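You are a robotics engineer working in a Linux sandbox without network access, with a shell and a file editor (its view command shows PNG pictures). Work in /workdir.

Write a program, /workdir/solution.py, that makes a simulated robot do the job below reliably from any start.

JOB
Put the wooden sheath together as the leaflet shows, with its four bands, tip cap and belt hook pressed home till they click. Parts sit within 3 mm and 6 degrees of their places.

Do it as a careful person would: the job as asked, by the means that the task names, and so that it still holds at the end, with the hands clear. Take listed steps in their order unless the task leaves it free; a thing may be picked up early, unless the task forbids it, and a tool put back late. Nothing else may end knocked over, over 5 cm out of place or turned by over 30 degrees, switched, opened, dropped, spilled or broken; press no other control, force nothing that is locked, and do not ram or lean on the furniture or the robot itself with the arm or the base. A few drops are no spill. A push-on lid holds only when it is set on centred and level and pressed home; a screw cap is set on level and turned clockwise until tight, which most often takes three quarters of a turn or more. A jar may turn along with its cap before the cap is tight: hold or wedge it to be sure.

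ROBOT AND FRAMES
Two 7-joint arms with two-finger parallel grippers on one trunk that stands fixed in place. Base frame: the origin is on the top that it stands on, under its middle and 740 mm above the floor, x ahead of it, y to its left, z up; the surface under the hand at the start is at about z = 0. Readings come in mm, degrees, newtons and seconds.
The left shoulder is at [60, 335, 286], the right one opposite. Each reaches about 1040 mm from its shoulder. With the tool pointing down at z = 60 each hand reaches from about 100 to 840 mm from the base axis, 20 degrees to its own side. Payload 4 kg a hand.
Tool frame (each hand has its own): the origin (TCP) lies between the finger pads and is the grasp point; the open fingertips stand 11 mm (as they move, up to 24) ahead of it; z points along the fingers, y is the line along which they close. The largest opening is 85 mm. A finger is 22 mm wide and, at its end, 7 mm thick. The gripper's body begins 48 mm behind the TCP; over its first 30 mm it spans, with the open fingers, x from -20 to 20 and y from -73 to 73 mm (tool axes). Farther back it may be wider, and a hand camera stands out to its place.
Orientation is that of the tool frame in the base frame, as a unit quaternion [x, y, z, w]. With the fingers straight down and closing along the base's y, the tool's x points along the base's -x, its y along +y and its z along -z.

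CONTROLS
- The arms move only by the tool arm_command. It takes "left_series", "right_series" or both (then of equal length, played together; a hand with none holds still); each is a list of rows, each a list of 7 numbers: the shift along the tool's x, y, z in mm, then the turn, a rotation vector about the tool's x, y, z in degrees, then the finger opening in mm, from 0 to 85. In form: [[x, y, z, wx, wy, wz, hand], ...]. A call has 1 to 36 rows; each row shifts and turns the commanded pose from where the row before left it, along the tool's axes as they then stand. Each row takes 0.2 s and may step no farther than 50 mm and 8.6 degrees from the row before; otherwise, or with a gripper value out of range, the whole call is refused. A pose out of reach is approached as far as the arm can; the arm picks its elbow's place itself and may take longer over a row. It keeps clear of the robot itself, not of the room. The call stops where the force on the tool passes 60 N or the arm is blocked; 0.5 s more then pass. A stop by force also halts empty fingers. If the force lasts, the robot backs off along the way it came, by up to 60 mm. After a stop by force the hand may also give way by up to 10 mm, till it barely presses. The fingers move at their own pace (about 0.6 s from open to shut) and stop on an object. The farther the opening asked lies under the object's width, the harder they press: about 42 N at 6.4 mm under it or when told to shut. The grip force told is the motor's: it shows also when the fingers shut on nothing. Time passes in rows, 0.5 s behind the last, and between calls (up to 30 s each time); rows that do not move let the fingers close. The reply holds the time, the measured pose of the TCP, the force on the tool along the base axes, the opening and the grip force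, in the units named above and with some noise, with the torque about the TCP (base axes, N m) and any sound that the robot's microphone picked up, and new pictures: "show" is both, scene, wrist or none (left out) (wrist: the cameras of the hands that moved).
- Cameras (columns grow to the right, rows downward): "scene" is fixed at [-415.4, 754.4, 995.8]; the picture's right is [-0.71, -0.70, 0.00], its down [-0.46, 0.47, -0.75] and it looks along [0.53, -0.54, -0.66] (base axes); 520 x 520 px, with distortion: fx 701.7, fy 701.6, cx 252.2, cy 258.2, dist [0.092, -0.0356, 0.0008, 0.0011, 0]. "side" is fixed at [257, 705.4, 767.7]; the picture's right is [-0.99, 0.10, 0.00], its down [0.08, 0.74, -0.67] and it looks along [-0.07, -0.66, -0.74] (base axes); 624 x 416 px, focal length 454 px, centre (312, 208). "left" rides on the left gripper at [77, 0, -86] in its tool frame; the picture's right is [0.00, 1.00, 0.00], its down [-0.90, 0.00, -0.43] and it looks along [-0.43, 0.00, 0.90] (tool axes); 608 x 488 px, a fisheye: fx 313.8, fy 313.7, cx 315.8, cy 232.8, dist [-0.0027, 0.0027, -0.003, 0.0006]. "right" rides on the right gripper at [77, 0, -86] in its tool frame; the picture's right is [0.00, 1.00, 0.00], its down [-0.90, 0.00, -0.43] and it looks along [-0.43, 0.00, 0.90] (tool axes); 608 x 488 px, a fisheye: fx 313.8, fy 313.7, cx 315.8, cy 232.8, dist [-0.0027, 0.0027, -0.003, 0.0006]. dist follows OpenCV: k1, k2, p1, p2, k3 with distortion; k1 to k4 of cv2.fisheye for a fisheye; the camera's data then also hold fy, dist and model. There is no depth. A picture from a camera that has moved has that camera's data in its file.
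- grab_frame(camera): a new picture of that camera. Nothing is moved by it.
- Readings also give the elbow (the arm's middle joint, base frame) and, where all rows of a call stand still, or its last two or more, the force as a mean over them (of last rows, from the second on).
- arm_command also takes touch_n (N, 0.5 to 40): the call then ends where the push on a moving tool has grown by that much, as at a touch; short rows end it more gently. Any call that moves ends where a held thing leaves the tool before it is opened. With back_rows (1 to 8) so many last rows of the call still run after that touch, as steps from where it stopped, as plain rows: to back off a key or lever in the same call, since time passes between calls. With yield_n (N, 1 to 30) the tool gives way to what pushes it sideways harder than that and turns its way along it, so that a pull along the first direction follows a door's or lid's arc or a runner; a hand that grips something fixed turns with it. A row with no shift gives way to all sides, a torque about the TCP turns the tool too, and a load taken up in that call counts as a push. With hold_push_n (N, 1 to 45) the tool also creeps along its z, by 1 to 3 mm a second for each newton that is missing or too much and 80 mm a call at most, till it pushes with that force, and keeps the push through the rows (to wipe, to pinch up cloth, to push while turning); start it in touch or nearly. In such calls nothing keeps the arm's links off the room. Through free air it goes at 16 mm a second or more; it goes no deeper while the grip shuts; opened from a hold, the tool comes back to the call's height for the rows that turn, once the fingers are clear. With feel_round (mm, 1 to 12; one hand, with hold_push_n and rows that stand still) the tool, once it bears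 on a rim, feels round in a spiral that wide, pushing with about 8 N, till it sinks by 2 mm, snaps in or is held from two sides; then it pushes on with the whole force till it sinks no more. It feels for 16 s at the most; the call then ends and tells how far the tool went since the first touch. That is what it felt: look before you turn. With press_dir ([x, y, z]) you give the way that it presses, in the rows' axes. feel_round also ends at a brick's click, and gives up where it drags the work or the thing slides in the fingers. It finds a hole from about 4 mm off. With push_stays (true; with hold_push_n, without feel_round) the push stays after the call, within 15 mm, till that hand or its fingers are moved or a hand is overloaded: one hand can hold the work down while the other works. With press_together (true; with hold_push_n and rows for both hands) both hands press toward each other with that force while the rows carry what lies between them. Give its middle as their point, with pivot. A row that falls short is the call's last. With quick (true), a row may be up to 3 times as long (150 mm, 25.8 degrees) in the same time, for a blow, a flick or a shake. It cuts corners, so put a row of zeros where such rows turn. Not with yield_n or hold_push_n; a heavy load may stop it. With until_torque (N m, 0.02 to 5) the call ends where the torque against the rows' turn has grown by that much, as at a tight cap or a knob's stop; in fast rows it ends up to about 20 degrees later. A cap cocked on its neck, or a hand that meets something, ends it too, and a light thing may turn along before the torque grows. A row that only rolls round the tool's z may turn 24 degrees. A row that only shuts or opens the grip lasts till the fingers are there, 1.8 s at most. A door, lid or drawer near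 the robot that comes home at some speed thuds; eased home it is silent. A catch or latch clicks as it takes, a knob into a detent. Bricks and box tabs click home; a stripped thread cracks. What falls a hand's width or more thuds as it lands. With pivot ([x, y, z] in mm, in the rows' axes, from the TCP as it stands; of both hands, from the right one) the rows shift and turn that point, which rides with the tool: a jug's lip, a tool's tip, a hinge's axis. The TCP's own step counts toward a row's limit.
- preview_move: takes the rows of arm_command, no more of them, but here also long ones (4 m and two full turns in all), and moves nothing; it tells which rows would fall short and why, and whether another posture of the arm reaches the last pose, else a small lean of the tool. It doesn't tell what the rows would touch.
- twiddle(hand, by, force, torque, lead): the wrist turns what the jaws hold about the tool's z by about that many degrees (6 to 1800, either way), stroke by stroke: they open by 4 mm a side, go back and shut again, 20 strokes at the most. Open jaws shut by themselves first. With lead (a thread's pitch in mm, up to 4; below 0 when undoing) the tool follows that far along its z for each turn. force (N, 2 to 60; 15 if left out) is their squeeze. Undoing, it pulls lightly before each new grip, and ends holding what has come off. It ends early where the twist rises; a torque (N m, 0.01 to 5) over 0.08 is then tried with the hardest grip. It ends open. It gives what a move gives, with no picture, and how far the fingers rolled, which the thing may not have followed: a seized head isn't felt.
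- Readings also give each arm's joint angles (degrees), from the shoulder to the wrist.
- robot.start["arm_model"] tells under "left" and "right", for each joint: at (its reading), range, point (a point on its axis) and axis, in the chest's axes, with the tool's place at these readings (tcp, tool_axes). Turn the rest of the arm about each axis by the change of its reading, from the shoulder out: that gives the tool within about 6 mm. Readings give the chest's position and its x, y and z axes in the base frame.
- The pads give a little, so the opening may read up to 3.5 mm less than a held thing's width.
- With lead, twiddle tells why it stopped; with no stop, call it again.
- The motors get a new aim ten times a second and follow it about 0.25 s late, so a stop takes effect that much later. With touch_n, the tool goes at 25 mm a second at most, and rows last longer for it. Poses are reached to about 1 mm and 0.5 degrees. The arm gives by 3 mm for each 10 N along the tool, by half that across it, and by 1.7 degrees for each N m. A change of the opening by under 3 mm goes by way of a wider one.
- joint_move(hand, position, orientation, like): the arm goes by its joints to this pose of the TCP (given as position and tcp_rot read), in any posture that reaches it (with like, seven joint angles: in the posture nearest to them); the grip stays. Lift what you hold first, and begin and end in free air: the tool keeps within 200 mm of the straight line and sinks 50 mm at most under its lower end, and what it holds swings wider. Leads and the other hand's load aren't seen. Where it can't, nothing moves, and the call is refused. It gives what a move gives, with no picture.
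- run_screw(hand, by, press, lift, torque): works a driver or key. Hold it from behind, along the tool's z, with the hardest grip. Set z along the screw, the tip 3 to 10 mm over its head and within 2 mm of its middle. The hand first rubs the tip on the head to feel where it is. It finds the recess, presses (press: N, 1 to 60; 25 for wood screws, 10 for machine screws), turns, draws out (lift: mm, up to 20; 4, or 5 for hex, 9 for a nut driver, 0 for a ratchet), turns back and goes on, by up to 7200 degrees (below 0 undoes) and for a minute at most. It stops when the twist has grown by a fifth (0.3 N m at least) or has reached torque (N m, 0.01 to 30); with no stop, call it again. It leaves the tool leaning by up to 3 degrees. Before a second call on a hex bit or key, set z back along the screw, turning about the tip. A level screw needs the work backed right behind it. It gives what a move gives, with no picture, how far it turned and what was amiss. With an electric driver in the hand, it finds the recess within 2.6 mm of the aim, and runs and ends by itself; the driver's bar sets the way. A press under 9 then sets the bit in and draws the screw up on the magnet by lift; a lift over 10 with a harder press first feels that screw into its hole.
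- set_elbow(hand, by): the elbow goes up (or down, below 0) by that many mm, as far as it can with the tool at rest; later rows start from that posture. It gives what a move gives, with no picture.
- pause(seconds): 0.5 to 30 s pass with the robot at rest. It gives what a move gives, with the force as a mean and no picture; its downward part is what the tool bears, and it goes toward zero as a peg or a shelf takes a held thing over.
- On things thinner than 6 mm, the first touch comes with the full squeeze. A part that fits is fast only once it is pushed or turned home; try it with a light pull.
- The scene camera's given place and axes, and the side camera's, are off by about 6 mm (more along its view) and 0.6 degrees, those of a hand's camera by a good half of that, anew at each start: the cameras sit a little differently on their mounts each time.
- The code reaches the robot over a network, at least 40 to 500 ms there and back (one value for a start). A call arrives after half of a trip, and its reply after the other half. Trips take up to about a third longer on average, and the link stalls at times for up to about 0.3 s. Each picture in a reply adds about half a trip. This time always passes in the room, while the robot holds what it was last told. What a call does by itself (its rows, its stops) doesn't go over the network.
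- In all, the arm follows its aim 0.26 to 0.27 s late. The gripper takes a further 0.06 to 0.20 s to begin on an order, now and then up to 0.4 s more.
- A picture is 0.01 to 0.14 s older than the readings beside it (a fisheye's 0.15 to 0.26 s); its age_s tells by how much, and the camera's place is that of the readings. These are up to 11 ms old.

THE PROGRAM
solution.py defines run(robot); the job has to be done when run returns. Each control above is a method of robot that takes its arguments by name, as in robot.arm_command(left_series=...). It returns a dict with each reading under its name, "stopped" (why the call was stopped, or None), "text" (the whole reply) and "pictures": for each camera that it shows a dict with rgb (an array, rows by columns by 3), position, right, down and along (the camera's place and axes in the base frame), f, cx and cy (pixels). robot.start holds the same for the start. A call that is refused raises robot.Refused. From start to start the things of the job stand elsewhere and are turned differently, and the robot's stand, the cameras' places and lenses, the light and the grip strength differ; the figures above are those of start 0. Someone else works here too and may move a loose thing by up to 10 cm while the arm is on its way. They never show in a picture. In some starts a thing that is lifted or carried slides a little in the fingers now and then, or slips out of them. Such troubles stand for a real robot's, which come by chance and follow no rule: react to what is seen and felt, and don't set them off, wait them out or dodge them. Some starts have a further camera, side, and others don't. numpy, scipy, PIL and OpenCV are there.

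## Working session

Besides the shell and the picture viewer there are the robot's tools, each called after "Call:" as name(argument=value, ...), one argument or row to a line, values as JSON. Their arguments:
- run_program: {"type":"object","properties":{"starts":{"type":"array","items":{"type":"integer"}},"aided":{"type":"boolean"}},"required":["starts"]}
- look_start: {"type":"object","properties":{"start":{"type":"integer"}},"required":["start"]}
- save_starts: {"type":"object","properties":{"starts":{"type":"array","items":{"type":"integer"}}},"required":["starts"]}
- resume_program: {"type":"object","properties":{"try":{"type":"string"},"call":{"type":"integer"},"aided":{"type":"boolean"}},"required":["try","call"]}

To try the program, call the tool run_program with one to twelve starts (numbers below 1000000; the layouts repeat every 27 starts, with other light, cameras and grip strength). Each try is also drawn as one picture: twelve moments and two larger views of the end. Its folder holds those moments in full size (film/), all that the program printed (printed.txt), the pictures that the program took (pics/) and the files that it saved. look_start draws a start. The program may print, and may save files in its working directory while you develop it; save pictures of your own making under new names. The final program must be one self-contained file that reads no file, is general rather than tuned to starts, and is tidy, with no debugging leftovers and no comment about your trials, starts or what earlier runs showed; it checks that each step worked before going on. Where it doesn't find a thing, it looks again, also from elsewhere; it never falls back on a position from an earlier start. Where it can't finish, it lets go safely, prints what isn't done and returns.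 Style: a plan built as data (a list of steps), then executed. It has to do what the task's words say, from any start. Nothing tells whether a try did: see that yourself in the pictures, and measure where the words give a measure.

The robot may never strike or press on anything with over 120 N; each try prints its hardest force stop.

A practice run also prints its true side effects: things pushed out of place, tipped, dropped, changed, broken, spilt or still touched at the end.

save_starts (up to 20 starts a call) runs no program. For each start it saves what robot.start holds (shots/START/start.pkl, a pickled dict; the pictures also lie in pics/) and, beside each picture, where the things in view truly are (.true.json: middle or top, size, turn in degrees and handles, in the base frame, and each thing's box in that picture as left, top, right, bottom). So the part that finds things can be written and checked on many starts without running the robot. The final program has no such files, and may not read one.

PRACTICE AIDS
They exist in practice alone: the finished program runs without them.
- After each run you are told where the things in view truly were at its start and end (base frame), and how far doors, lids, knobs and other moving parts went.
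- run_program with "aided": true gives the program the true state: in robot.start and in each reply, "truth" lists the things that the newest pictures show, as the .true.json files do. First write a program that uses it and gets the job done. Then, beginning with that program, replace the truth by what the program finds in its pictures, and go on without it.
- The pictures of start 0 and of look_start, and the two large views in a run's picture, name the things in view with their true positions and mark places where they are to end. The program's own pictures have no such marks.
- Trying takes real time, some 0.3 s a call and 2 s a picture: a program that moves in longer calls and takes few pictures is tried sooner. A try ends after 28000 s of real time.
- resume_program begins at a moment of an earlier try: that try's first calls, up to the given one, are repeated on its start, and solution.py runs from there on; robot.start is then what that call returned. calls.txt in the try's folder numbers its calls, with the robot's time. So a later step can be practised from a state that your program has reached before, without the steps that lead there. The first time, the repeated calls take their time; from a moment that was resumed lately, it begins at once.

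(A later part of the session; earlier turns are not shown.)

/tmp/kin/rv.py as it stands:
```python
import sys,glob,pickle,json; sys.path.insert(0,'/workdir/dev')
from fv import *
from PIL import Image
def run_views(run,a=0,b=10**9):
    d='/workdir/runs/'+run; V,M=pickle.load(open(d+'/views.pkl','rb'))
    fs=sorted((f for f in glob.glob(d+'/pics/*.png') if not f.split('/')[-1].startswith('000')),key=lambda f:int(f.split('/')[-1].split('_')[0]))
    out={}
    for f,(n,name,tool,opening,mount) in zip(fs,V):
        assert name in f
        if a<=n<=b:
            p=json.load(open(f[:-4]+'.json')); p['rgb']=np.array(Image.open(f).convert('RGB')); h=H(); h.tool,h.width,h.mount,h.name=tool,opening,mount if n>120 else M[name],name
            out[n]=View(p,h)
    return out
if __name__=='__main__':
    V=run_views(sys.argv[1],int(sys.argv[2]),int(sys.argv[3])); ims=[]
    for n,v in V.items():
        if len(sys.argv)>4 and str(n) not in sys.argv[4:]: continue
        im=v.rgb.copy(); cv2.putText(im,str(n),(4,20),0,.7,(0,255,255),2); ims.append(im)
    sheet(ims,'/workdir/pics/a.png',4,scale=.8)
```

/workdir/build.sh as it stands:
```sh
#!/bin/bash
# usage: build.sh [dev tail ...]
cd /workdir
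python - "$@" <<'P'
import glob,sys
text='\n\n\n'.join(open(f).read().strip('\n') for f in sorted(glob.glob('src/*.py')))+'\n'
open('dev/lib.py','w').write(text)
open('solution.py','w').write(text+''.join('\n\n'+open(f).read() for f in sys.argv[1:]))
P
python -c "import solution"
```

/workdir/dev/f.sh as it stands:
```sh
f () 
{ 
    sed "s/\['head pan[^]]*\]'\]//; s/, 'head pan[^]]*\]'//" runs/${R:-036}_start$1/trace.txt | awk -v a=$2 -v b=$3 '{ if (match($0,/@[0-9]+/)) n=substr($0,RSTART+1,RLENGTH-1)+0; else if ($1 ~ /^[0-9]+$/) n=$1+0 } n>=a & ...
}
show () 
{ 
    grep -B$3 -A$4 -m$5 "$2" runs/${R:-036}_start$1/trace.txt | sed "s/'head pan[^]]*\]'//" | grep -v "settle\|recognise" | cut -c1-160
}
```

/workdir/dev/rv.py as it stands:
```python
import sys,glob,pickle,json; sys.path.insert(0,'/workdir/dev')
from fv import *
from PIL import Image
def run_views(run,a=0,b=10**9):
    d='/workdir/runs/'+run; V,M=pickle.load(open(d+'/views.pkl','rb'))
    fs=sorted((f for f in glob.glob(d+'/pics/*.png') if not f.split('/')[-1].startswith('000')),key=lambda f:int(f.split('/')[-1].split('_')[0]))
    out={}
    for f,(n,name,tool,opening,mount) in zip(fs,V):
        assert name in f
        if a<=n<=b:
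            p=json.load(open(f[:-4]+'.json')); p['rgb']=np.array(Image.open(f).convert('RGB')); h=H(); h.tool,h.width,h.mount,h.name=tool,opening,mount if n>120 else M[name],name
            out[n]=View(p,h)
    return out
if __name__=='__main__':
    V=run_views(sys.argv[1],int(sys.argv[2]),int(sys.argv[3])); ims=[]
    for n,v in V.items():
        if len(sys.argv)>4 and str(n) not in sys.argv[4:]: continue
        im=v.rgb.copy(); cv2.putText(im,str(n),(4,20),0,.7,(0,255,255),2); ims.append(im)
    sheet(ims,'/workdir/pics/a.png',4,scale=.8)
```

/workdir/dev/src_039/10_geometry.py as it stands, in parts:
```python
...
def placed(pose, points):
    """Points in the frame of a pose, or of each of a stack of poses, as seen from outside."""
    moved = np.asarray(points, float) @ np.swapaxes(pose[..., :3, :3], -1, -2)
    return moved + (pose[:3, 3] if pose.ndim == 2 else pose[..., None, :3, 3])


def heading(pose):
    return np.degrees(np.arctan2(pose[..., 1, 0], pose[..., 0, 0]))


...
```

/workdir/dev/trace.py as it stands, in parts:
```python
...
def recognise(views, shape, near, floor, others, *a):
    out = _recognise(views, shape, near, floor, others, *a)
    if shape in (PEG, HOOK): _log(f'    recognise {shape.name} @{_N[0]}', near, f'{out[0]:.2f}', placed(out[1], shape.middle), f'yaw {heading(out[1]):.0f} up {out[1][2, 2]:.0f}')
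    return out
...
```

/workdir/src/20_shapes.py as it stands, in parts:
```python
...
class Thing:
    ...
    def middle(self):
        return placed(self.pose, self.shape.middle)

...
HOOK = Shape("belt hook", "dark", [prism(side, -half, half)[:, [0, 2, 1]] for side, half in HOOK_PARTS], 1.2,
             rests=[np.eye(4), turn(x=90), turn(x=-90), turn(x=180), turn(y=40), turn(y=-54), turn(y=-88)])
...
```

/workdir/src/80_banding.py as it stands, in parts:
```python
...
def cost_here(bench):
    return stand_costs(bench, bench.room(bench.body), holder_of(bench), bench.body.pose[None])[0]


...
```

```bash
cd /workdir; export OMP_NUM_THREADS=1; ./build.sh dev/trace.py; cd dev; cat > /tmp/t.py <<'E'
from rv import *
import time
V=run_views('039_start167',1280,1360)
for a,b in ((1286,1289),(1347,1351),(1355,1359)):
    if a in V and b in V:
        t=time.time()
        for vs in ([V[a],V[1280],V[1283]],[V[b],V[a]]):
            s,p=recognise(vs,HOOK,np.array([190,124,13.]),0.0,[]); print(a,'%.2f'%s,placed(p,HOOK.middle),Rotation.from_matrix(p[:3,:3]).as_euler('ZYX',degrees=True),'%.1f'%(time.time()-t))
E
PYTHONPATH=. python /tmp/t.py; cat kin.py
```

```text
"""kinematic rehearsal of the whole plan: kin.py MODE seeds..."""
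import sys,pickle,glob,time,io,contextlib; sys.path.insert(0,'/workdir/dev')
import lib as L
from stub import *
class KS(Stub):
    def __init__(s,n):
        super().__init__(n); s.n=n; s.start['left_joint angles']=s.state['left_joint angles']=[0,20,0,90,0,60,0]; s.minw={'left':0,'right':0}; s.state.update({'text':'','stopped':None}); s.calls=0
        for h in s.minw: s.state[h+'_mean force']=[0,0,0]
    def arm_command(s,**kw):
        st=super().arm_command(**kw); s.calls+=1
        for h in s.minw:
            if h+'_series' in kw:
                st[h+'_gripper_width']=max(st[h+'_gripper_width'],s.minw[h])
        return st
    def set_elbow(s,**kw): return s.state
def rest_pose(shape,c,yaw,k=0,floor=0): return shift(c[0],c[1],floor)@turn(z=yaw)@shape.rests[k]
def lay_out(b,n,rng,mode):
    T=truth(n); b.note_leaflet(leaflet(n)); d=90*round(heading(b.leaflet.pose)/90); near=lambda y:d+wrap(2*(y-d))/2
    pegs=list(b.pegs)
    for t in T:
        nm,c,y=t['name'],t['centre'],t['yaw']
        if 'back' in nm: b.body.pose=rest_pose(BACK,c,near(y+14))
        elif 'front' in nm: b.front.pose=rest_pose(FRONT,c,near(y))
        elif 'peg' in nm: pegs.pop().pose=rest_pose(PEG,c,(y+100)*(t["tilt"]>45),int(t['tilt']>45),11*(c[2]>15))
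        elif 'band' in nm: k={58:0,53:1,48:2,43:3}[int(max(t['size']))]; b.brass[k].pose=rest_pose(BANDS[k],c,near(y+38*(k==3)))
        elif 'cap' in nm: b.brass[4].pose=rest_pose(CAP,c,near(y+12))
        elif 'hook' in nm: b.hook.pose=rest_pose(HOOK,c,y+180*rng.integers(2),int(t['tilt']>45))
    fs=sorted(glob.glob(f'/workdir/runs/0[23]*_start{n}/state_*'))
    if fs:
        S=pickle.load(open(sorted([f for f in fs if f.split('/')[-2]==fs[-1].split('/')[-2]],key=lambda s:int(s.split('_')[-1][:-4]))[0],'rb'))['things']
        if S[12][1] is not None: b.plate.pose=S[12][1]
        if S[0][1] is not None and norm(S[0][1][:3,3]-b.body.pose[:3,3])<25: b.body.pose=S[0][1]
    def free(t,pose): r=b.room(t); P=placed(pose,t.shape.skin); return r.gap(P,False)>-0.5 and r.wall_gap(P).min()>20 and P[:,0].min()>0
    PY={0:390,2:390,3:390,10:390,23:390,13:340,22:340,4:290,5:290,19:290,21:290,24:290,15:240,25:240,18:240,7:190,17:190}
    b.plate.pose=shift(272.4-50*(n==7),PY[n]) if n in PY else shift(109.8,-27.7)@turn(z=90) if n in (8,11,20) else shift(890.7,27.7)@turn(z=-90)
    for p in pegs:
        while True:
            q=b.body.pose@shift(rng.uniform(-150,200),rng.uniform(-120,200))@PEG.rests[0]
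            if free(p,q): p.pose=q; break
    note=''
    if mode:
        for t in rng.choice([b.body,b.front,b.hook,*b.pegs,*b.brass],3,replace=False):
            if t is b.body and any(p.middle[2]>15 for p in b.pegs): continue
            for _ in range(50):
                c=t.middle+np.r_[unit(rng.normal(size=2))*rng.uniform(20,100),0]
                if mode==1: q=rest_pose(t.shape,c,heading(t.pose)+rng.uniform(-40,40)) if t.shape is not PEG else rest_pose(PEG,c,0)
                else:
                    c=c+(np.array([400,0,0])-c)*rng.uniform()*(t.shape.colour!='wood')
                    q=rest_pose(t.shape,c,rng.uniform(-180,180) if t.shape.colour!='wood' else heading(t.pose)+rng.uniform(-30,30),rng.integers(len(t.shape.rests)))
                    q=q@shift(*t.shape.middle)@t.shape.looks[rng.integers(len(t.shape.looks))]@shift(*-t.shape.middle)
                if free(t,q): t.pose=q; note+=f' {t.shape.name}@{t.middle.round().astype(int).tolist()}'; break
    return note
LOG=[]; real={k:getattr(L,k) for k in('close_on','take','put_down','make_plan')}
def close_on(b,h,t,hold): b.rig.robot.minw[h.name]=hold.width; real['close_on'](b,h,t,hold)
real["let_go"]=L.let_go
def let_go(h,*a): h.rig.robot.minw[h.name]=0; real["let_go"](h,*a)
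L.let_go=let_go
def shove(b,w,f): b.rig.clicks+=1; return True
def take(b,t,g): real['take'](b,t,g); LOG.append((t.shape.name,g))
def afresh(b): b.stand_chosen=False
def look_at(b): L.look_at_body(b)
def press_down(h,f): h.rig.clicks+=1
L.close_on,L.shove,L.take,L.start_afresh,L.look_over,L.press_down=close_on,shove,take,afresh,look_at,press_down
L.confirm=L.look_in_hand=lambda *a,**k:None; L.find_room=lambda b:b.note_leaflet(leaflet(b.rig.robot.n));
def nudge(b,t):
    r=real['nudge'](b,t)
    if t.lost: t.pose=shift(*(b.active.tool[:3,3]-t.middle)*0)@shift(*W[0]*35)@t.pose
    print('nudged',r,t.shape.name,t.middle.round(),W[0].round(1)); return r
real['snatch']=L.snatch
def snatch(b,t):
    m=t.middle; r=real['snatch'](b,t); t.lost=False; print('snatched',r,t.shape.name,m.round(),t.middle.round()); return r
L.snatch=snatch; _lift=L.lift
def lift(h,by):
    if h.rig.robot.minw[h.name]==0: h.rig.robot.minw[h.name]=h.grasp.hold.width
    return _lift(h,by)
L.lift=lift
W=[np.zeros(3)]; real['nudge']=L.nudge; L.nudge=nudge; _mv=L.Hand.move
def mv(h,g,step=25.,**k):
    if k.get('touch_n')==8: W[0]=unit(g[:3,3]-h.tool[:3,3])
    return _mv(h,g,step,**k)
L.Hand.move=mv; L.Hand.picture=lambda h:True; L.count_pegs=lambda b:L.look_at_body(b,30)
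_cs=L.choose_stand
def cs(b):
    c0=L.cost_here(b); _cs(b); print(f'stand {b.body.shape.name} {c0:.1f}->{L.cost_here(b):.1f} {b.body.middle[:2].round()} {heading(b.body.pose):.0f}')
L.choose_stand=cs; _th=L.thread
def th(b,part):
    if part is b.brass[0]: print(f'then {L.cost_here(b):.1f} best {L.best_stands(b,b.room(b.body))[1]:.1f}')
    _th(b,part)
L.thread=th
def rehearse(seed,mode,verbose=False):
    n=seed%27; rng=np.random.default_rng(seed); robot=KS(n); LOG.clear(); info={'note':''}
    def survey(b):
        info['b']=b; info['note']=lay_out(b,n,rng,mode); b.surveyed=True
        for t in [b.hook,*b.pegs,*b.brass]:
            if not(b.look(t.middle,175) or b.look(t.middle,260)): print('no look',t.shape.name,t.middle)
    L.survey=survey; L.MOST_TRIES=7; t0=time.time(); out=io.StringIO()
    with contextlib.redirect_stdout(sys.stdout if verbose else out): L.run(robot)
    import collections; c=collections.Counter(n for n,_ in LOG)
    lines=[l[:60] for l in out.getvalue().strip().split('\n') if 'put together' not in l]
    print(seed,n,'OK ' if 'put together' in out.getvalue() else 'FAIL',f'{time.time()-t0:.0f}s rows {robot.rows} takes',' '.join(f'{c[s.name]}' for s in(PEG,BACK,FRONT,SHEATH,*BANDS,CAP,HOOK)),f'worst {max([0]+[g.cost for _,g in LOG]):.1f}',list(dict.fromkeys(lines)),info['note'] if lines else '',flush=True)
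    return info['b']
if __name__=='__main__':
    for s in sys.argv[2:]: rehearse(int(s),int(sys.argv[1]))Traceback (most recent call last):
  File "/tmp/t.py", line 1, in <module>
    from rv import *
  File "/workdir/dev/rv.py", line 2, in <module>
    from fv import *
  File "/workdir/dev/fv.py", line 2, in <module>
    from lib import *
  File "/workdir/dev/lib.py", line 11, in <module>
    import cv2
ModuleNotFoundError: No module named 'cv2'
```

```bash
cd /workdir/dev; export OMP_NUM_THREADS=1; cp /tmp/t.py t5.py; python t5.py; python - <<'E'
s=open('kin.py').read()
s=s.replace("for t in rng.choice([b.body,b.front,b.hook,*b.pegs,*b.brass],3,replace=False):","for t in [b.hook] if mode==3 else rng.choice([b.body,b.front,b.hook,*b.pegs,*b.brass],3,replace=False):")
s=s.replace("rng.integers(len(t.shape.rests)))","rng.integers(4*(mode==3),len(t.shape.rests)))")
s=s.replace("; print(f'stand {b.body.shape.name} {c0:.1f}->{L.cost_here(b):.1f} {b.body.middle[:2].round()} {heading(b.body.pose):.0f}')","").replace("if part is b.brass[0]: print","if 0: print")
open('kin.py','w').write(s)
E
(python kin.py 3 0 1 2 3 4 5 6 > /tmp/a.txt &) ; python kin.py 3 7 8 9 10 11 12 13 > /tmp/b.txt; sleep 5; cat /tmp/a.txt /tmp/b.txt | cut -c1-220
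```

```text
1286 0.81 [186.96 123.67  11.18] [-174.14   40.     -0.  ] 0.3
1286 0.81 [186.53 123.44  11.18] [-173.19   40.      0.  ] 0.5
1347 0.82 [187.28 123.67  11.18] [-174.13   40.     -0.  ] 0.3
1347 0.85 [186.69 123.83  11.18] [-173.98   40.     -0.  ] 0.5
1355 0.84 [187.16 123.53  11.18] [-174.06   40.     -0.  ] 0.3
1355 0.83 [186.71 124.54  11.18] [-173.95   40.     -0.  ] 0.5
0 0 OK  17s rows 2658 takes 6 1 1 7 1 2 2 2 2 1 worst 1.2 ['put peg 4 in: no way was found to move the peg']  belt hook@[406, 72, 22]
1 1 OK  6s rows 2375 takes 4 1 1 6 1 1 1 1 2 1 worst 2.2 [] 
2 2 OK  7s rows 2413 takes 4 0 1 7 1 2 2 1 1 2 worst 3.5 [] 
3 3 OK  7s rows 2352 takes 4 0 1 7 1 2 2 1 2 1 worst 1.6 [] 
4 4 OK  8s rows 2505 takes 4 0 1 7 2 2 2 2 1 2 worst 2.9 [] 
5 5 OK  6s rows 2380 takes 4 0 1 7 1 2 1 2 1 1 worst 3.3 ['put the belt hook in: no way was found to move the belt hook', 'snatched True belt hook [104. 107.  25.] [270. 120.  25.]']  belt hook@[104, 107, 25]
6 6 OK  9s rows 2656 takes 4 2 1 6 1 2 2 2 2 1 worst 1.2 ['put peg 3 in: no way was found to move the peg']  belt hook@[403, 2, 22]
7 7 OK  10s rows 2841 takes 4 0 1 8 2 2 2 2 2 2 worst 3.3 [] 
8 8 OK  11s rows 2467 takes 4 1 1 6 2 2 2 2 2 1 worst 3.4 [] 
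9 9 OK  14s rows 2479 takes 6 1 1 6 1 1 1 1 2 1 worst 1.9 [] 
10 10 OK  10s rows 2578 takes 4 0 1 8 1 2 2 2 2 1 worst 3.2 ['put the belt hook in: no way was found to move the belt hook', 'snatched True belt hook [396.  15.  11.] [ 180. -120.   11.]']  belt hook@[396, 15, 11]
11 11 OK  9s rows 2436 takes 4 1 1 6 2 2 2 2 2 1 worst 2.1 [] 
12 12 OK  7s rows 2525 takes 4 1 1 6 2 2 2 1 1 1 worst 1.8 [] 
13 13 OK  7s rows 2256 takes 4 0 1 7 1 2 2 2 1 1 worst 0.8 [] 
```

Call:
run_program(
  starts=[174,175,176,177,178,179,180,181,182,183,184,185],
)

```text
start 174: the program ran to its end; ended at 1362 s after 848 calls; force stops 0; side effects: none; picture: runs/040_start174/film.png
truly, at the start (base frame, mm): sheath back middle [647.0, 63.0, 6.0], turned 166.0 degrees; carved sheath front middle [568.0, -36.0, 9.0], turned 180.0 degrees; sheath peg middle [739.0, 76.0, 19.0], turned 123.0 degrees; sheath peg middle [647.0, 130.0, 8.0], turned 80.0 degrees; sheath peg middle [705.0, -116.0, 8.0], turned 24.0 degrees; brass band middle [242.0, 80.0, 16.0], turned -8.0 degrees; brass band middle [420.0, 132.0, 15.0], turned 147.0 degrees; brass band middle [363.0, 153.0, 14.0], turned 177.0 degrees; brass band middle [428.0, -119.0, 13.0], turned 137.0 degrees; brass tip cap middle [185.0, 23.0, 12.0], turned -32.0 degrees; belt hook middle [666.0, 179.0, 14.0], turned 87.0 degrees; sheath leaflet middle [601.0, -276.0, 133.0], turned -178.0 degrees
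truly, at the end (base frame, mm): sheath back middle [533.0, 195.0, 7.0], turned -159.0 degrees; carved sheath front middle [533.0, 194.0, 22.0], turned 112.0 degrees; brass band middle [572.0, 117.0, 16.0], turned -164.0 degrees; brass band middle [548.0, 177.0, 15.0], turned 22.0 degrees; brass band middle [523.0, 238.0, 14.0], turned 27.0 degrees; brass band middle [501.0, 293.0, 13.0], turned -158.0 degrees; brass tip cap middle [477.0, 354.0, 12.0], turned -156.0 degrees; belt hook middle [585.0, 85.0, 37.0], turned 111.0 degrees
The sheath is put together.
cpu 28 heard snap@414 snap@488 snap@569 snap@627 snap@685 snap, pop@755 snap@785

start 175: the program ran to its end; ended at 1173 s after 744 calls; force stops 0; side effects: none; picture: runs/040_start175/film.png
truly, at the start (base frame, mm): sheath back middle [243.0, 69.0, 6.0], turned -103.0 degrees; carved sheath front middle [338.0, 27.0, 9.0], turned -89.0 degrees; sheath peg middle [157.0, 25.0, 8.0], turned 86.0 degrees; sheath peg middle [325.0, 232.0, 8.0], turned -169.0 degrees; sheath peg middle [279.0, 284.0, 8.0], turned 173.0 degrees; sheath peg middle [157.0, 75.0, 8.0], turned -16.0 degrees; brass band middle [349.0, -255.0, 16.0], turned 133.0 degrees; brass band middle [180.0, -214.0, 15.0], turned -121.0 degrees; brass band middle [279.0, -301.0, 14.0], turned -90.0 degrees; brass band middle [300.0, -186.0, 13.0], turned -141.0 degrees; brass tip cap middle [254.0, -381.0, 12.0], turned 119.0 degrees; belt hook middle [102.0, 240.0, 14.0], turned 101.0 degrees; sheath leaflet middle [526.0, 19.0, 133.0], turned -91.0 degrees
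truly, at the end (base frame, mm): sheath back middle [355.0, 83.0, 8.0], turned -4.0 degrees; carved sheath front middle [355.0, 83.0, 22.0], turned -91.0 degrees; brass band middle [350.0, 170.0, 16.0], turned -7.0 degrees; brass band middle [348.0, 105.0, 15.0], turned -6.0 degrees; brass band middle [347.0, 40.0, 14.0], turned -177.0 degrees; brass band middle [345.0, -20.0, 13.0], turned -4.0 degrees; brass tip cap middle [344.0, -85.0, 12.0], turned -8.0 degrees; belt hook middle [350.0, 204.0, 37.0], turned -91.0 degrees; sheath leaflet middle [526.0, 19.0, 133.0], turned -91.0 degrees
slide band 3 on: the band 3 is not where it was
The sheath is put together.
cpu 27 heard snap@376 snap@442 snap@534 snap@606 snap@657 snap, pop@701 snap@724

start 176: the program ran to its end; ended at 1077 s after 842 calls; force stops 0; side effects: none; picture: runs/040_start176/film.png
truly, at the start (base frame, mm): sheath back middle [656.0, 57.0, 6.0], turned 178.0 degrees; carved sheath front middle [582.0, -66.0, 9.0], turned 179.0 degrees; sheath peg middle [556.0, 170.0, 8.0], turned 132.0 degrees; sheath peg middle [663.0, 85.0, 19.0], turned -133.0 degrees; sheath peg middle [916.0, 201.0, 8.0], turned 106.0 degrees; sheath peg middle [890.0, 107.0, 8.0], turned 22.0 degrees; brass band middle [409.0, 58.0, 16.0], turned 25.0 degrees; brass band middle [365.0, 179.0, 15.0], turned -172.0 degrees; brass band middle [276.0, 39.0, 14.0], turned 151.0 degrees; brass band middle [361.0, -81.0, 13.0], turned 132.0 degrees; brass tip cap middle [156.0, 95.0, 12.0], turned -28.0 degrees; belt hook middle [939.0, -61.0, 14.0], turned 131.0 degrees; sheath leaflet middle [577.0, -243.0, 133.0], turned 176.0 degrees
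truly, at the end (base frame, mm): sheath back middle [657.0, 55.0, 6.0], turned 178.0 degrees; carved sheath front middle [582.0, -66.0, 9.0], turned 179.0 degrees; sheath peg middle [558.0, 172.0, 8.0], turned 132.0 degrees; sheath peg middle [585.0, 65.0, 12.0], turned -126.0 degrees; sheath peg middle [916.0, 201.0, 8.0], turned 106.0 degrees; sheath peg middle [890.0, 107.0, 8.0], turned 22.0 degrees; brass band middle [409.0, 58.0, 16.0], turned 25.0 degrees; brass band middle [365.0, 179.0, 15.0], turned -172.0 degrees; brass band middle [276.0, 39.0, 14.0], turned 151.0 degrees; brass band middle [361.0, -81.0, 13.0], turned 132.0 degrees; brass tip cap middle [156.0, 95.0, 12.0], turned -28.0 degrees; belt hook middle [939.0, -61.0, 14.0], turned 131.0 degrees; sheath leaflet middle [577.0, -243.0, 133.0], turned 176.0 degrees
lay the back where both hands get at it: the back did not get down to the table
lay the back where both hands get at it: the back did not get down to the table
lay the back where both hands get at it: the back did not get down to the table
lay the back where both hands get at it: the back did not get down to the table
lay the back where both hands get at it: the back did not get down to the table
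lay the back where both hands get at it: the back did not get down to the table
lay the back where both hands get at it: the back did not get down to the table
lay the back where both hands get at it: the back did not get down to the table
lay the back where both hands get at it: the back did not get down to the table
lay the back where both hands get at it: the back did not get down to the table
Not done: lay the back where both hands get at it, put peg 2 in, put peg 3 in, put peg 4 in, lay the front on the pegs, slide band 1 on, square the halves with band 1, press band 1 home, slide band 2 on, press band 2 home, slide band 3 on, press band 3 home, slide band 4 on, press band 4 home, slide tip cap on, press tip cap home, put the belt hook in, press the belt hook home, check the finished sheath
cpu 62 heard

start 177: the program ran to its end; ended at 1457 s after 948 calls; force stops 0; side effects: none; picture: runs/040_start177/film.png
truly, at the start (base frame, mm): sheath back middle [245.0, -7.0, 6.0], turned -102.0 degrees; carved sheath front middle [347.0, -89.0, 9.0], turned -92.0 degrees; sheath peg middle [139.0, 4.0, 8.0], turned -169.0 degrees; sheath peg middle [380.0, 196.0, 8.0], turned 11.0 degrees; sheath peg middle [117.0, 269.0, 8.0], turned -90.0 degrees; brass band middle [393.0, -383.0, 16.0], turned 130.0 degrees; brass band middle [191.0, -258.0, 15.0], turned -78.0 degrees; brass band middle [150.0, -383.0, 14.0], turned -109.0 degrees; brass band middle [261.0, -237.0, 13.0], turned -148.0 degrees; brass tip cap middle [137.0, -481.0, 12.0], turned 106.0 degrees; belt hook middle [60.0, 85.0, 14.0], turned -149.0 degrees; sheath leaflet middle [567.0, 13.0, 133.0], turned -80.0 degrees
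truly, at the end (base frame, mm): sheath back middle [351.0, -33.0, 7.0], turned 178.0 degrees; carved sheath front middle [351.0, -33.0, 22.0], turned -92.0 degrees; brass band middle [346.0, 54.0, 16.0], turned 170.0 degrees; brass band middle [344.0, -11.0, 15.0], turned -177.0 degrees; brass band middle [342.0, -76.0, 14.0], turned -7.0 degrees; brass band middle [340.0, -136.0, 13.0], turned 179.0 degrees; brass tip cap middle [338.0, -201.0, 12.0], turned 124.0 degrees; belt hook middle [347.0, 88.0, 37.0], turned -92.0 degrees; sheath leaflet middle [567.0, 13.0, 133.0], turned -80.0 degrees
put peg 4 in: the right arm was stopped on its way
square the halves with band 1: the fingers met something behind the sheath's mouth
slide tip cap on: the sheath did not come up
The sheath is put together.
cpu 39 heard snap@504 snap@577 snap@650 snap@720 snap@867 snap, pop@900 snap@928

start 178: the program ran to its end; ended at 3031 s after 2272 calls; force stops 0; side effects: none; picture: runs/040_start178/film.png
truly, at the start (base frame, mm): sheath back middle [673.0, 76.0, 6.0], turned 166.0 degrees; carved sheath front middle [571.0, -46.0, 9.0], turned 175.0 degrees; sheath peg middle [943.0, 36.0, 8.0], turned 115.0 degrees; sheath peg middle [624.0, 84.0, 19.0], turned 176.0 degrees; sheath peg middle [885.0, -177.0, 8.0], turned 107.0 degrees; sheath peg middle [714.0, 77.0, 19.0], turned -157.0 degrees; brass band middle [278.0, 5.0, 16.0], turned 36.0 degrees; brass band middle [343.0, 62.0, 15.0], turned 166.0 degrees; brass band middle [345.0, 166.0, 14.0], turned 149.0 degrees; brass band middle [348.0, -68.0, 13.0], turned 142.0 degrees; brass tip cap middle [191.0, 160.0, 12.0], turned -32.0 degrees; belt hook middle [608.0, 37.0, 14.0],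 turned 164.0 degrees; sheath leaflet middle [510.0, -237.0, 133.0], turned 177.0 degrees
truly, at the end (base frame, mm): sheath back middle [478.0, 171.0, 7.0], turned 162.0 degrees; carved sheath front middle [478.0, 171.0, 22.0], turned 90.0 degrees; brass band middle [485.0, 85.0, 16.0], turned 130.0 degrees; brass band middle [486.0, 150.0, 15.0], turned 148.0 degrees; brass band middle [486.0, 215.0, 14.0], turned 10.0 degrees; brass band middle [486.0, 275.0, 13.0], turned 6.0 degrees; brass tip cap middle [486.0, 340.0, 12.0], turned 2.0 degrees; belt hook middle [486.0, 51.0, 45.0], turned 89.0 degrees; sheath leaflet middle [510.0, -237.0, 133.0], turned 177.0 degrees
press the belt hook home: the belt hook did not click home
put the belt hook in: the sheath is not where it was
put the belt hook in: the belt hook is nowhere to be seen
put the belt hook in: the belt hook is nowhere to be seen
put the belt hook in: the belt hook is nowhere to be seen
put the belt hook in: the belt hook is nowhere to be seen
put the belt hook in: the belt hook is nowhere to be seen
put the belt hook in: the belt hook is nowhere to be seen
put the belt hook in: the belt hook is nowhere to be seen
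put the belt hook in: the belt hook is nowhere to be seen
Not done: put the belt hook in, press the belt hook home, check the finished sheath
cpu 125 heard snap@390 snap@446 snap@525 snap@581 snap@773 snap@822 pop@850

start 179: the program ran to its end; ended at 1689 s after 997 calls; force stops 0; side effects: none; picture: runs/040_start179/film.png
truly, at the start (base frame, mm): sheath back middle [241.0, -73.0, 6.0], turned -102.0 degrees; carved sheath front middle [344.0, -39.0, 9.0], turned -91.0 degrees; sheath peg middle [443.0, -46.0, 8.0], turned 163.0 degrees; sheath peg middle [134.0, -88.0, 8.0], turned 45.0 degrees; sheath peg middle [127.0, 271.0, 8.0], turned 121.0 degrees; sheath peg middle [88.0, -3.0, 8.0], turned -63.0 degrees; brass band middle [185.0, -288.0, 16.0], turned 107.0 degrees; brass band middle [151.0, -373.0, 15.0], turned -64.0 degrees; brass band middle [263.0, -437.0, 14.0], turned -59.0 degrees; brass band middle [315.0, -381.0, 13.0], turned -114.0 degrees; brass tip cap middle [354.0, -507.0, 12.0], turned 93.0 degrees; belt hook middle [120.0, 145.0, 14.0], turned -37.0 degrees; sheath leaflet middle [577.0, -34.0, 133.0], turned -94.0 degrees
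truly, at the end (base frame, mm): sheath back middle [377.0, -55.0, 7.0], turned -166.0 degrees; carved sheath front middle [376.0, -54.0, 22.0], turned -91.0 degrees; brass band middle [370.0, 32.0, 16.0], turned -166.0 degrees; brass band middle [369.0, -33.0, 15.0], turned -9.0 degrees; brass band middle [369.0, -98.0, 14.0], turned -15.0 degrees; brass band middle [368.0, -158.0, 13.0], turned -176.0 degrees; brass tip cap middle [367.0, -223.0, 12.0], turned -177.0 degrees; belt hook middle [370.0, 66.0, 37.0], turned -91.0 degrees; sheath leaflet middle [577.0, -34.0, 133.0], turned -94.0 degrees
put peg 3 in: the left arm was stopped on its way
put peg 4 in: no way was found to move the peg
make room: the peg did not come up
put peg 4 in: no way was found to move the peg
put peg 4 in: no way was found to move the peg
make room: the peg did not come up
slide band 1 on: the left arm was stopped on its way
The sheath is put together.
cpu 105 heard thud@206 snap@723 snap@794 snap@852 snap@905 snap@957 snap@989

start 180: the program ran to its end; ended at 1082 s after 734 calls; force stops 0; side effects: none; picture: runs/040_start180/film.png
truly, at the start (base frame, mm): sheath back middle [223.0, -23.0, 6.0], turned -104.0 degrees; carved sheath front middle [342.0, -41.0, 9.0], turned -96.0 degrees; sheath peg middle [383.0, 158.0, 8.0], turned 2.0 degrees; sheath peg middle [153.0, -86.0, 8.0], turned 88.0 degrees; sheath peg middle [227.0, 153.0, 3.0], turned -13.0 degrees; sheath peg middle [254.0, 78.0, 8.0], turned 160.0 degrees; brass band middle [359.0, -387.0, 16.0], turned 108.0 degrees; brass band middle [84.0, -214.0, 15.0], turned -60.0 degrees; brass band middle [159.0, -277.0, 14.0], turned -118.0 degrees; brass band middle [339.0,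 -296.0, 13.0], turned -107.0 degrees; brass tip cap middle [295.0, -442.0, 12.0], turned 113.0 degrees; belt hook middle [126.0, 32.0, 14.0], turned 149.0 degrees; sheath leaflet middle [545.0, -120.0, 133.0], turned -93.0 degrees
truly, at the end (base frame, mm): sheath back middle [354.0, -78.0, 7.0], turned -113.0 degrees; carved sheath front middle [354.0, -77.0, 22.0], turned -90.0 degrees; brass band middle [347.0, 9.0, 16.0], turned -102.0 degrees; brass band middle [347.0, -56.0, 15.0], turned -157.0 degrees; brass band middle [346.0, -121.0, 14.0], turned -37.0 degrees; brass band middle [346.0, -181.0, 13.0], turned -127.0 degrees; brass tip cap middle [346.0, -246.0, 13.0], turned -3.0 degrees; belt hook middle [347.0, 44.0, 37.0], turned -90.0 degrees; sheath leaflet middle [545.0, -120.0, 133.0], turned -93.0 degrees
put peg 4 in: no way was found to move the peg
The sheath is put together.
cpu 33 heard snap@431 snap@497 snap@572 snap@626 snap@683 snap@726

start 181: the program ran to its end; ended at 1021 s after 596 calls; force stops 0; side effects: none; picture: runs/040_start181/film.png
truly, at the start (base frame, mm): sheath back middle [227.0, 26.0, 6.0], turned -105.0 degrees; carved sheath front middle [323.0, 28.0, 9.0], turned -92.0 degrees; sheath peg middle [385.0, 10.0, 8.0], turned 92.0 degrees; sheath peg middle [200.0, 367.0, 8.0], turned -92.0 degrees; sheath peg middle [379.0, 261.0, 8.0], turned 58.0 degrees; sheath peg middle [143.0, 7.0, 8.0], turned 41.0 degrees; brass band middle [377.0, -340.0, 16.0], turned 72.0 degrees; brass band middle [213.0, -195.0, 15.0], turned -100.0 degrees; brass band middle [240.0, -331.0, 14.0], turned -64.0 degrees; brass band middle [295.0, -285.0, 13.0], turned -127.0 degrees; brass tip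 cap middle [380.0, -413.0, 12.0], turned 62.0 degrees; belt hook middle [143.0, 222.0, 14.0], turned 57.0 degrees; sheath leaflet middle [548.0, -59.0, 133.0], turned -92.0 degrees
truly, at the end (base frame, mm): sheath back middle [372.0, 23.0, 7.0], turned -10.0 degrees; carved sheath front middle [372.0, 24.0, 22.0], turned -93.0 degrees; sheath peg middle [347.0, -43.0, 14.0], turned -9.0 degrees; sheath peg middle [350.0, 154.0, 14.0], turned 44.0 degrees; brass band middle [369.0, 110.0, 16.0], turned -14.0 degrees; brass band middle [366.0, 45.0, 15.0], turned -175.0 degrees; brass band middle [363.0, -20.0, 14.0], turned -175.0 degrees; brass band middle [360.0, -80.0, 13.0], turned -173.0 degrees; brass tip cap middle [357.0, -145.0, 13.0], turned 179.0 degrees; belt hook middle [370.0, 145.0, 37.0], turned -93.0 degrees; sheath leaflet middle [548.0, -59.0, 133.0], turned -92.0 degrees
The sheath is put together.
cpu 23 heard snap@343 snap@408 snap@456 snap@507 snap@555 snap@588

start 182: the program ran to its end; ended at 1357 s after 818 calls; force stops 0; side effects: none; picture: runs/040_start182/film.png
truly, at the start (base frame, mm): sheath back middle [374.0, -72.0, 6.0], turned -12.0 degrees; carved sheath front middle [393.0, 24.0, 9.0], turned -2.0 degrees; sheath peg middle [70.0, 85.0, 8.0], turned 166.0 degrees; sheath peg middle [371.0, -213.0, 8.0], turned -27.0 degrees; sheath peg middle [259.0, -100.0, 19.0], turned -154.0 degrees; sheath peg middle [159.0, -78.0, 8.0], turned 31.0 degrees; brass band middle [724.0, 115.0, 16.0], turned -161.0 degrees; brass band middle [642.0, -169.0, 15.0], turned -3.0 degrees; brass band middle [609.0, -74.0, 14.0], turned -26.0 degrees; brass band middle [674.0, -52.0, 13.0], turned -56.0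 degrees; brass tip cap middle [768.0, -85.0, 12.0], turned 162.0 degrees; belt hook middle [146.0, -151.0, 14.0], turned -82.0 degrees; sheath leaflet middle [375.0, 221.0, 133.0], turned 9.0 degrees
truly, at the end (base frame, mm): sheath back middle [523.0, -215.0, 7.0], turned 2.0 degrees; carved sheath front middle [523.0, -215.0, 22.0], turned -90.0 degrees; brass band middle [515.0, -128.0, 16.0], turned 0.0 degrees; brass band middle [515.0, -193.0, 15.0], turned 1.0 degrees; brass band middle [515.0, -258.0, 14.0], turned -178.0 degrees; brass band middle [515.0, -318.0, 13.0], turned 0.0 degrees; brass tip cap middle [515.0, -383.0, 12.0], turned 174.0 degrees; belt hook middle [515.0, -94.0, 37.0], turned -90.0 degrees; sheath leaflet middle [375.0, 221.0, 133.0], turned 9.0 degrees
The sheath is put together.
cpu 30 heard snap@442 snap@512 snap@574 snap@650 snap@775 snap@809

start 183: the program ran to its end; ended at 1260 s after 803 calls; force stops 0; side effects: none; picture: runs/040_start183/film.png
truly, at the start (base frame, mm): sheath back middle [225.0, 3.0, 6.0], turned -105.0 degrees; carved sheath front middle [341.0, -29.0, 9.0], turned -84.0 degrees; sheath peg middle [216.0, -42.0, 19.0], turned 131.0 degrees; sheath peg middle [179.0, 359.0, 8.0], turned 143.0 degrees; sheath peg middle [266.0, 235.0, 8.0], turned 1.0 degrees; sheath peg middle [214.0, 40.0, 19.0], turned -159.0 degrees; brass band middle [325.0, -299.0, 16.0], turned 89.0 degrees; brass band middle [160.0, -200.0, 15.0], turned -82.0 degrees; brass band middle [230.0, -353.0, 14.0], turned -120.0 degrees; brass band middle [242.0, -230.0, 13.0], turned -113.0 degrees; brass tip cap middle [138.0, -253.0, 12.0], turned 90.0 degrees; belt hook middle [117.0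, -40.0, 14.0], turned -37.0 degrees; sheath leaflet middle [545.0, 103.0, 133.0], turned -80.0 degrees
truly, at the end (base frame, mm): sheath back middle [351.0, -20.0, 7.0], turned -169.0 degrees; carved sheath front middle [351.0, -19.0, 22.0], turned -91.0 degrees; brass band middle [345.0, 67.0, 16.0], turned -165.0 degrees; brass band middle [344.0, 2.0, 15.0], turned -172.0 degrees; brass band middle [343.0, -63.0, 14.0], turned -7.0 degrees; brass band middle [342.0, -123.0, 13.0], turned -108.0 degrees; brass tip cap middle [340.0, -188.0, 12.0], turned -2.0 degrees; belt hook middle [345.0, 102.0, 37.0], turned -91.0 degrees; sheath leaflet middle [545.0, 103.0, 133.0], turned -80.0 degrees
slide band 2 on: the right arm was stopped on its way
slide band 2 on: the right hand found no way to its waiting place
slide tip cap on: the tip cap did not come up
The sheath is put together.
cpu 53 heard snap@358 snap@493 snap@560 snap@630 snap@766 snap@795

start 184: the program ran to its end; ended at 1382 s after 793 calls; force stops 0; side effects: none; picture: runs/040_start184/film.png
truly, at the start (base frame, mm): sheath back middle [228.0, 76.0, 6.0], turned -102.0 degrees; carved sheath front middle [336.0, 65.0, 9.0], turned -91.0 degrees; sheath peg middle [111.0, 70.0, 8.0], turned -148.0 degrees; sheath peg middle [208.0, 107.0, 19.0], turned -180.0 degrees; sheath peg middle [163.0, 142.0, 8.0], turned -153.0 degrees; sheath peg middle [397.0, 122.0, 8.0], turned -161.0 degrees; brass band middle [435.0, -249.0, 16.0], turned 106.0 degrees; brass band middle [225.0, -141.0, 15.0], turned -129.0 degrees; brass band middle [263.0, -247.0, 14.0], turned -83.0 degrees; brass band middle [293.0, -202.0, 13.0], turned -121.0 degrees; brass tip cap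 middle [255.0, -347.0, 12.0], turned 121.0 degrees; belt hook middle [418.0, 361.0, 14.0], turned 65.0 degrees; sheath leaflet middle [542.0, 11.0, 133.0], turned -82.0 degrees
truly, at the end (base frame, mm): sheath back middle [356.0, 47.0, 8.0], turned -6.0 degrees; carved sheath front middle [356.0, 48.0, 22.0], turned -90.0 degrees; brass band middle [349.0, 134.0, 16.0], turned -7.0 degrees; brass band middle [349.0, 69.0, 15.0], turned -176.0 degrees; brass band middle [348.0, 4.0, 14.0], turned -177.0 degrees; brass band middle [348.0, -56.0, 14.0], turned -177.0 degrees; brass tip cap middle [348.0, -121.0, 13.0], turned 174.0 degrees; belt hook middle [349.0, 169.0, 37.0], turned -90.0 degrees; sheath leaflet middle [542.0, 11.0, 133.0], turned -82.0 degrees
slide tip cap on: the right arm was stopped on its way
slide tip cap on: the right arm was stopped on its way
The sheath is put together.
cpu 30 heard snap@354 snap@423 snap@494 snap@547 snap@757 snap@785

start 185: the program ran to its end; ended at 1286 s after 653 calls; force stops 0; side effects: none; picture: runs/040_start185/film.png
truly, at the start (base frame, mm): sheath back middle [245.0, 113.0, 6.0], turned -99.0 degrees; carved sheath front middle [361.0, 75.0, 9.0], turned -91.0 degrees; sheath peg middle [315.0, 316.0, 8.0], turned -40.0 degrees; sheath peg middle [214.0, 177.0, 19.0], turned 3.0 degrees; sheath peg middle [237.0, 449.0, 8.0], turned 161.0 degrees; sheath peg middle [111.0, 114.0, 8.0], turned -72.0 degrees; brass band middle [392.0, -204.0, 16.0], turned 115.0 degrees; brass band middle [157.0, -44.0, 15.0], turned -68.0 degrees; brass band middle [122.0, -112.0, 14.0], turned -110.0 degrees; brass band middle [415.0, -121.0, 13.0], turned -137.0 degrees; brass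 tip cap middle [190.0, -269.0, 12.0], turned 89.0 degrees; belt hook middle [163.0, 282.0, 14.0], turned -58.0 degrees; sheath leaflet middle [561.0, 139.0, 133.0], turned -92.0 degrees
truly, at the end (base frame, mm): sheath back middle [378.0, 143.0, 7.0], turned -46.0 degrees; carved sheath front middle [378.0, 144.0, 22.0], turned -91.0 degrees; brass band middle [372.0, 229.0, 16.0], turned -65.0 degrees; brass band middle [371.0, 164.0, 15.0], turned -67.0 degrees; brass band middle [370.0, 99.0, 14.0], turned -172.0 degrees; brass band middle [369.0, 39.0, 13.0], turned -7.0 degrees; brass tip cap middle [369.0, -26.0, 12.0], turned -77.0 degrees; belt hook middle [372.0, 264.0, 37.0], turned -91.0 degrees; sheath leaflet middle [561.0, 139.0, 133.0], turned -92.0 degrees
The sheath is put together.
cpu 27 heard snap@340 snap@414 snap@481 snap@530 snap@597 snap@645
```

```bash
cd /workdir; source dev/f.sh; R=040; grep -n "^==" runs/040_start176/trace.txt | head -6; f 176 170 290 | grep -v settle | head -50
```

```text
1:== find the leaflet @0 t=0 cpu=1
2:== look the table over @0 t=0 cpu=1
23:== put peg 1 in @149 t=186 cpu=15
37:== lay the back where both hands get at it @173 t=216 cpu=16
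53:== lay the back where both hands get at it @198 t=254 cpu=16
69:== lay the back where both hands get at it @222 t=288 cpu=17
      171 l [579.9  69.7  37.0] F [0.4 0.1 0.0] T [-2 -2  3] w 6.1 touch 
  let_go @171 left F [0.4 0.1 0.0]
== lay the back where both hands get at it @173 t=216 cpu=16
  take @173 back left lean -0 w49 open 65 cost 0.0 at [668.6  66.4  22.3] yaw -171
    fit#9 confirm back support 0.95 d [ 0.3  0.2 -0.0] [ 0.0 -0.0 -0.0] at [655.6  56.8   5.5] -170.82 
      177 l [666.8  65.9  38.2] F [0.2 0.4 0.2] T [-2 -3 -3] w 65.4 touch 
      180 l [668.0  67.4  23.6] F [-1.1  0.1 -0.5] T [-2 -5  0] w 65.4 touch 
  put_down @185 left lean -0 w49 open 65 cost 0.0 at [551.6 149.3  22.3] yaw 110
      188 l [551.4 150.5  37.6] F [0.2 0.3 0.1] T [ 3 -1  3] w 49.3 touch ['row 4 (left hand): force']
  TROUBLE the back did not get down to the table @188
  free_hands @188 
  put_down @191 left lean -0 w49 open 65 cost 0.0 at [668.6  66.4  22.3] yaw -171
      194 l [668.5  67.7  26.0] F [ 0.4 -0.8 -0.2] T [-3  0 -1] w 49.3 touch 
      196 l [670.6  66.8  22.6] F [-0.4  0.2  1.6] T [  1 -13  10] w 49.3 touch 
  let_go @196 left F [-0.4  0.2  1.6]
== lay the back where both hands get at it @198 t=254 cpu=16
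  take @198 back left lean -0 w49 open 65 cost 0.0 at [668.6  66.4  22.3] yaw -171
    fit#10 confirm back support 0.95 d [-1.2 -0.1 -0.0] [ 0.0 -0.0  0.1] at [657.1  57.3   5.5] -170.72 
      202 l [669.5  67.6  39.5] F [-0.1  1.1 -0.1] T [-1  2  1] w 65.4 touch 
      204 l [670.2  66.0  23.3] F [-0.4 -1.1 -0.4] T [-3 -4 -3] w 65.4 touch 
  put_down @208 left lean -0 w49 open 65 cost 0.0 at [551.6 149.3  22.3] yaw 110
      211 l [551.9 149.2  37.8] F [0.2 0.3 0.7] T [ 2  0 -2] w 49.4 touch ['row 5 (left hand): force']
  TROUBLE the back did not get down to the table @211
  free_hands @211 
  put_down @214 left lean -0 w49 open 65 cost 0.0 at [668.6  66.4  22.3] yaw -171
      217 l [670.6  66.0  27.0] F [-0.1 -0.6 -0.5] T [ 4  0 -2] w 49.4 touch 
      220 l [668.8  65.3  22.7] F [-0.5  1.1  1.5] T [-3  5  3] w 49.4 touch 
  let_go @220 left F [-0.5  1.1  1.5]
== lay the back where both hands get at it @222 t=288 cpu=17
  take @222 back left lean -0 w49 open 65 cost 0.0 at [668.6  66.4  22.3] yaw -171
    fit#11 confirm back support 0.95 d [-1.0  1.0 -0.0] [ 0.0 -0.0  0.0] at [657.1  56.1   5.5] -170.76 
      226 l [668.1  66.1  39.1] F [-1.0  0.6 -0.1] T [-4 -1  3] w 65.6 touch 
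      228 l [669.5  65.5  22.0] F [-0.4 -0.1 -0.4] T [-2  2  3] w 65.6 touch 
  put_down @233 left lean -0 w49 open 65 cost 0.0 at [551.6 149.3  22.3] yaw 110
      236 l [552.0 148.2  37.8] F [-1.1  0.4 -1.3] T [-3 -3  2] w 49.2 touch ['row 5 (left hand): force']
  TROUBLE the back did not get down to the table @236
  free_hands @236 
  put_down @239 left lean -0 w49 open 65 cost 0.0 at [668.6  66.4  22.3] yaw -171
      242 l [667.5  66.7  26.4] F [-0.4  0.1 -1.3] T [ 0 -2 -3] w 49.2 touch 
      244 l [669.2  65.8  22.9] F [0.2 0.7 2.9] T [ 13 -12   8] w 49.2 touch 
  let_go @244 left F [0.2 0.7 2.9]
  start_afresh @246 
== look the table over @246 t=323 cpu=17
    calibrate right 6 326 [ 0.6  0.6 -0.1] [ 1.1 -1.3  1.2]
    calibrate left 6 318 [-0.2 -0.1 -1.2] [-0.3  1.2 -0.0]
    fit#12 survey leaflet support 0.63 d [ 0.4 -0.5  0.0] [-0.0  0.0 -0.0] at [ 578.4 -217.8  132.5] 176.17 
```

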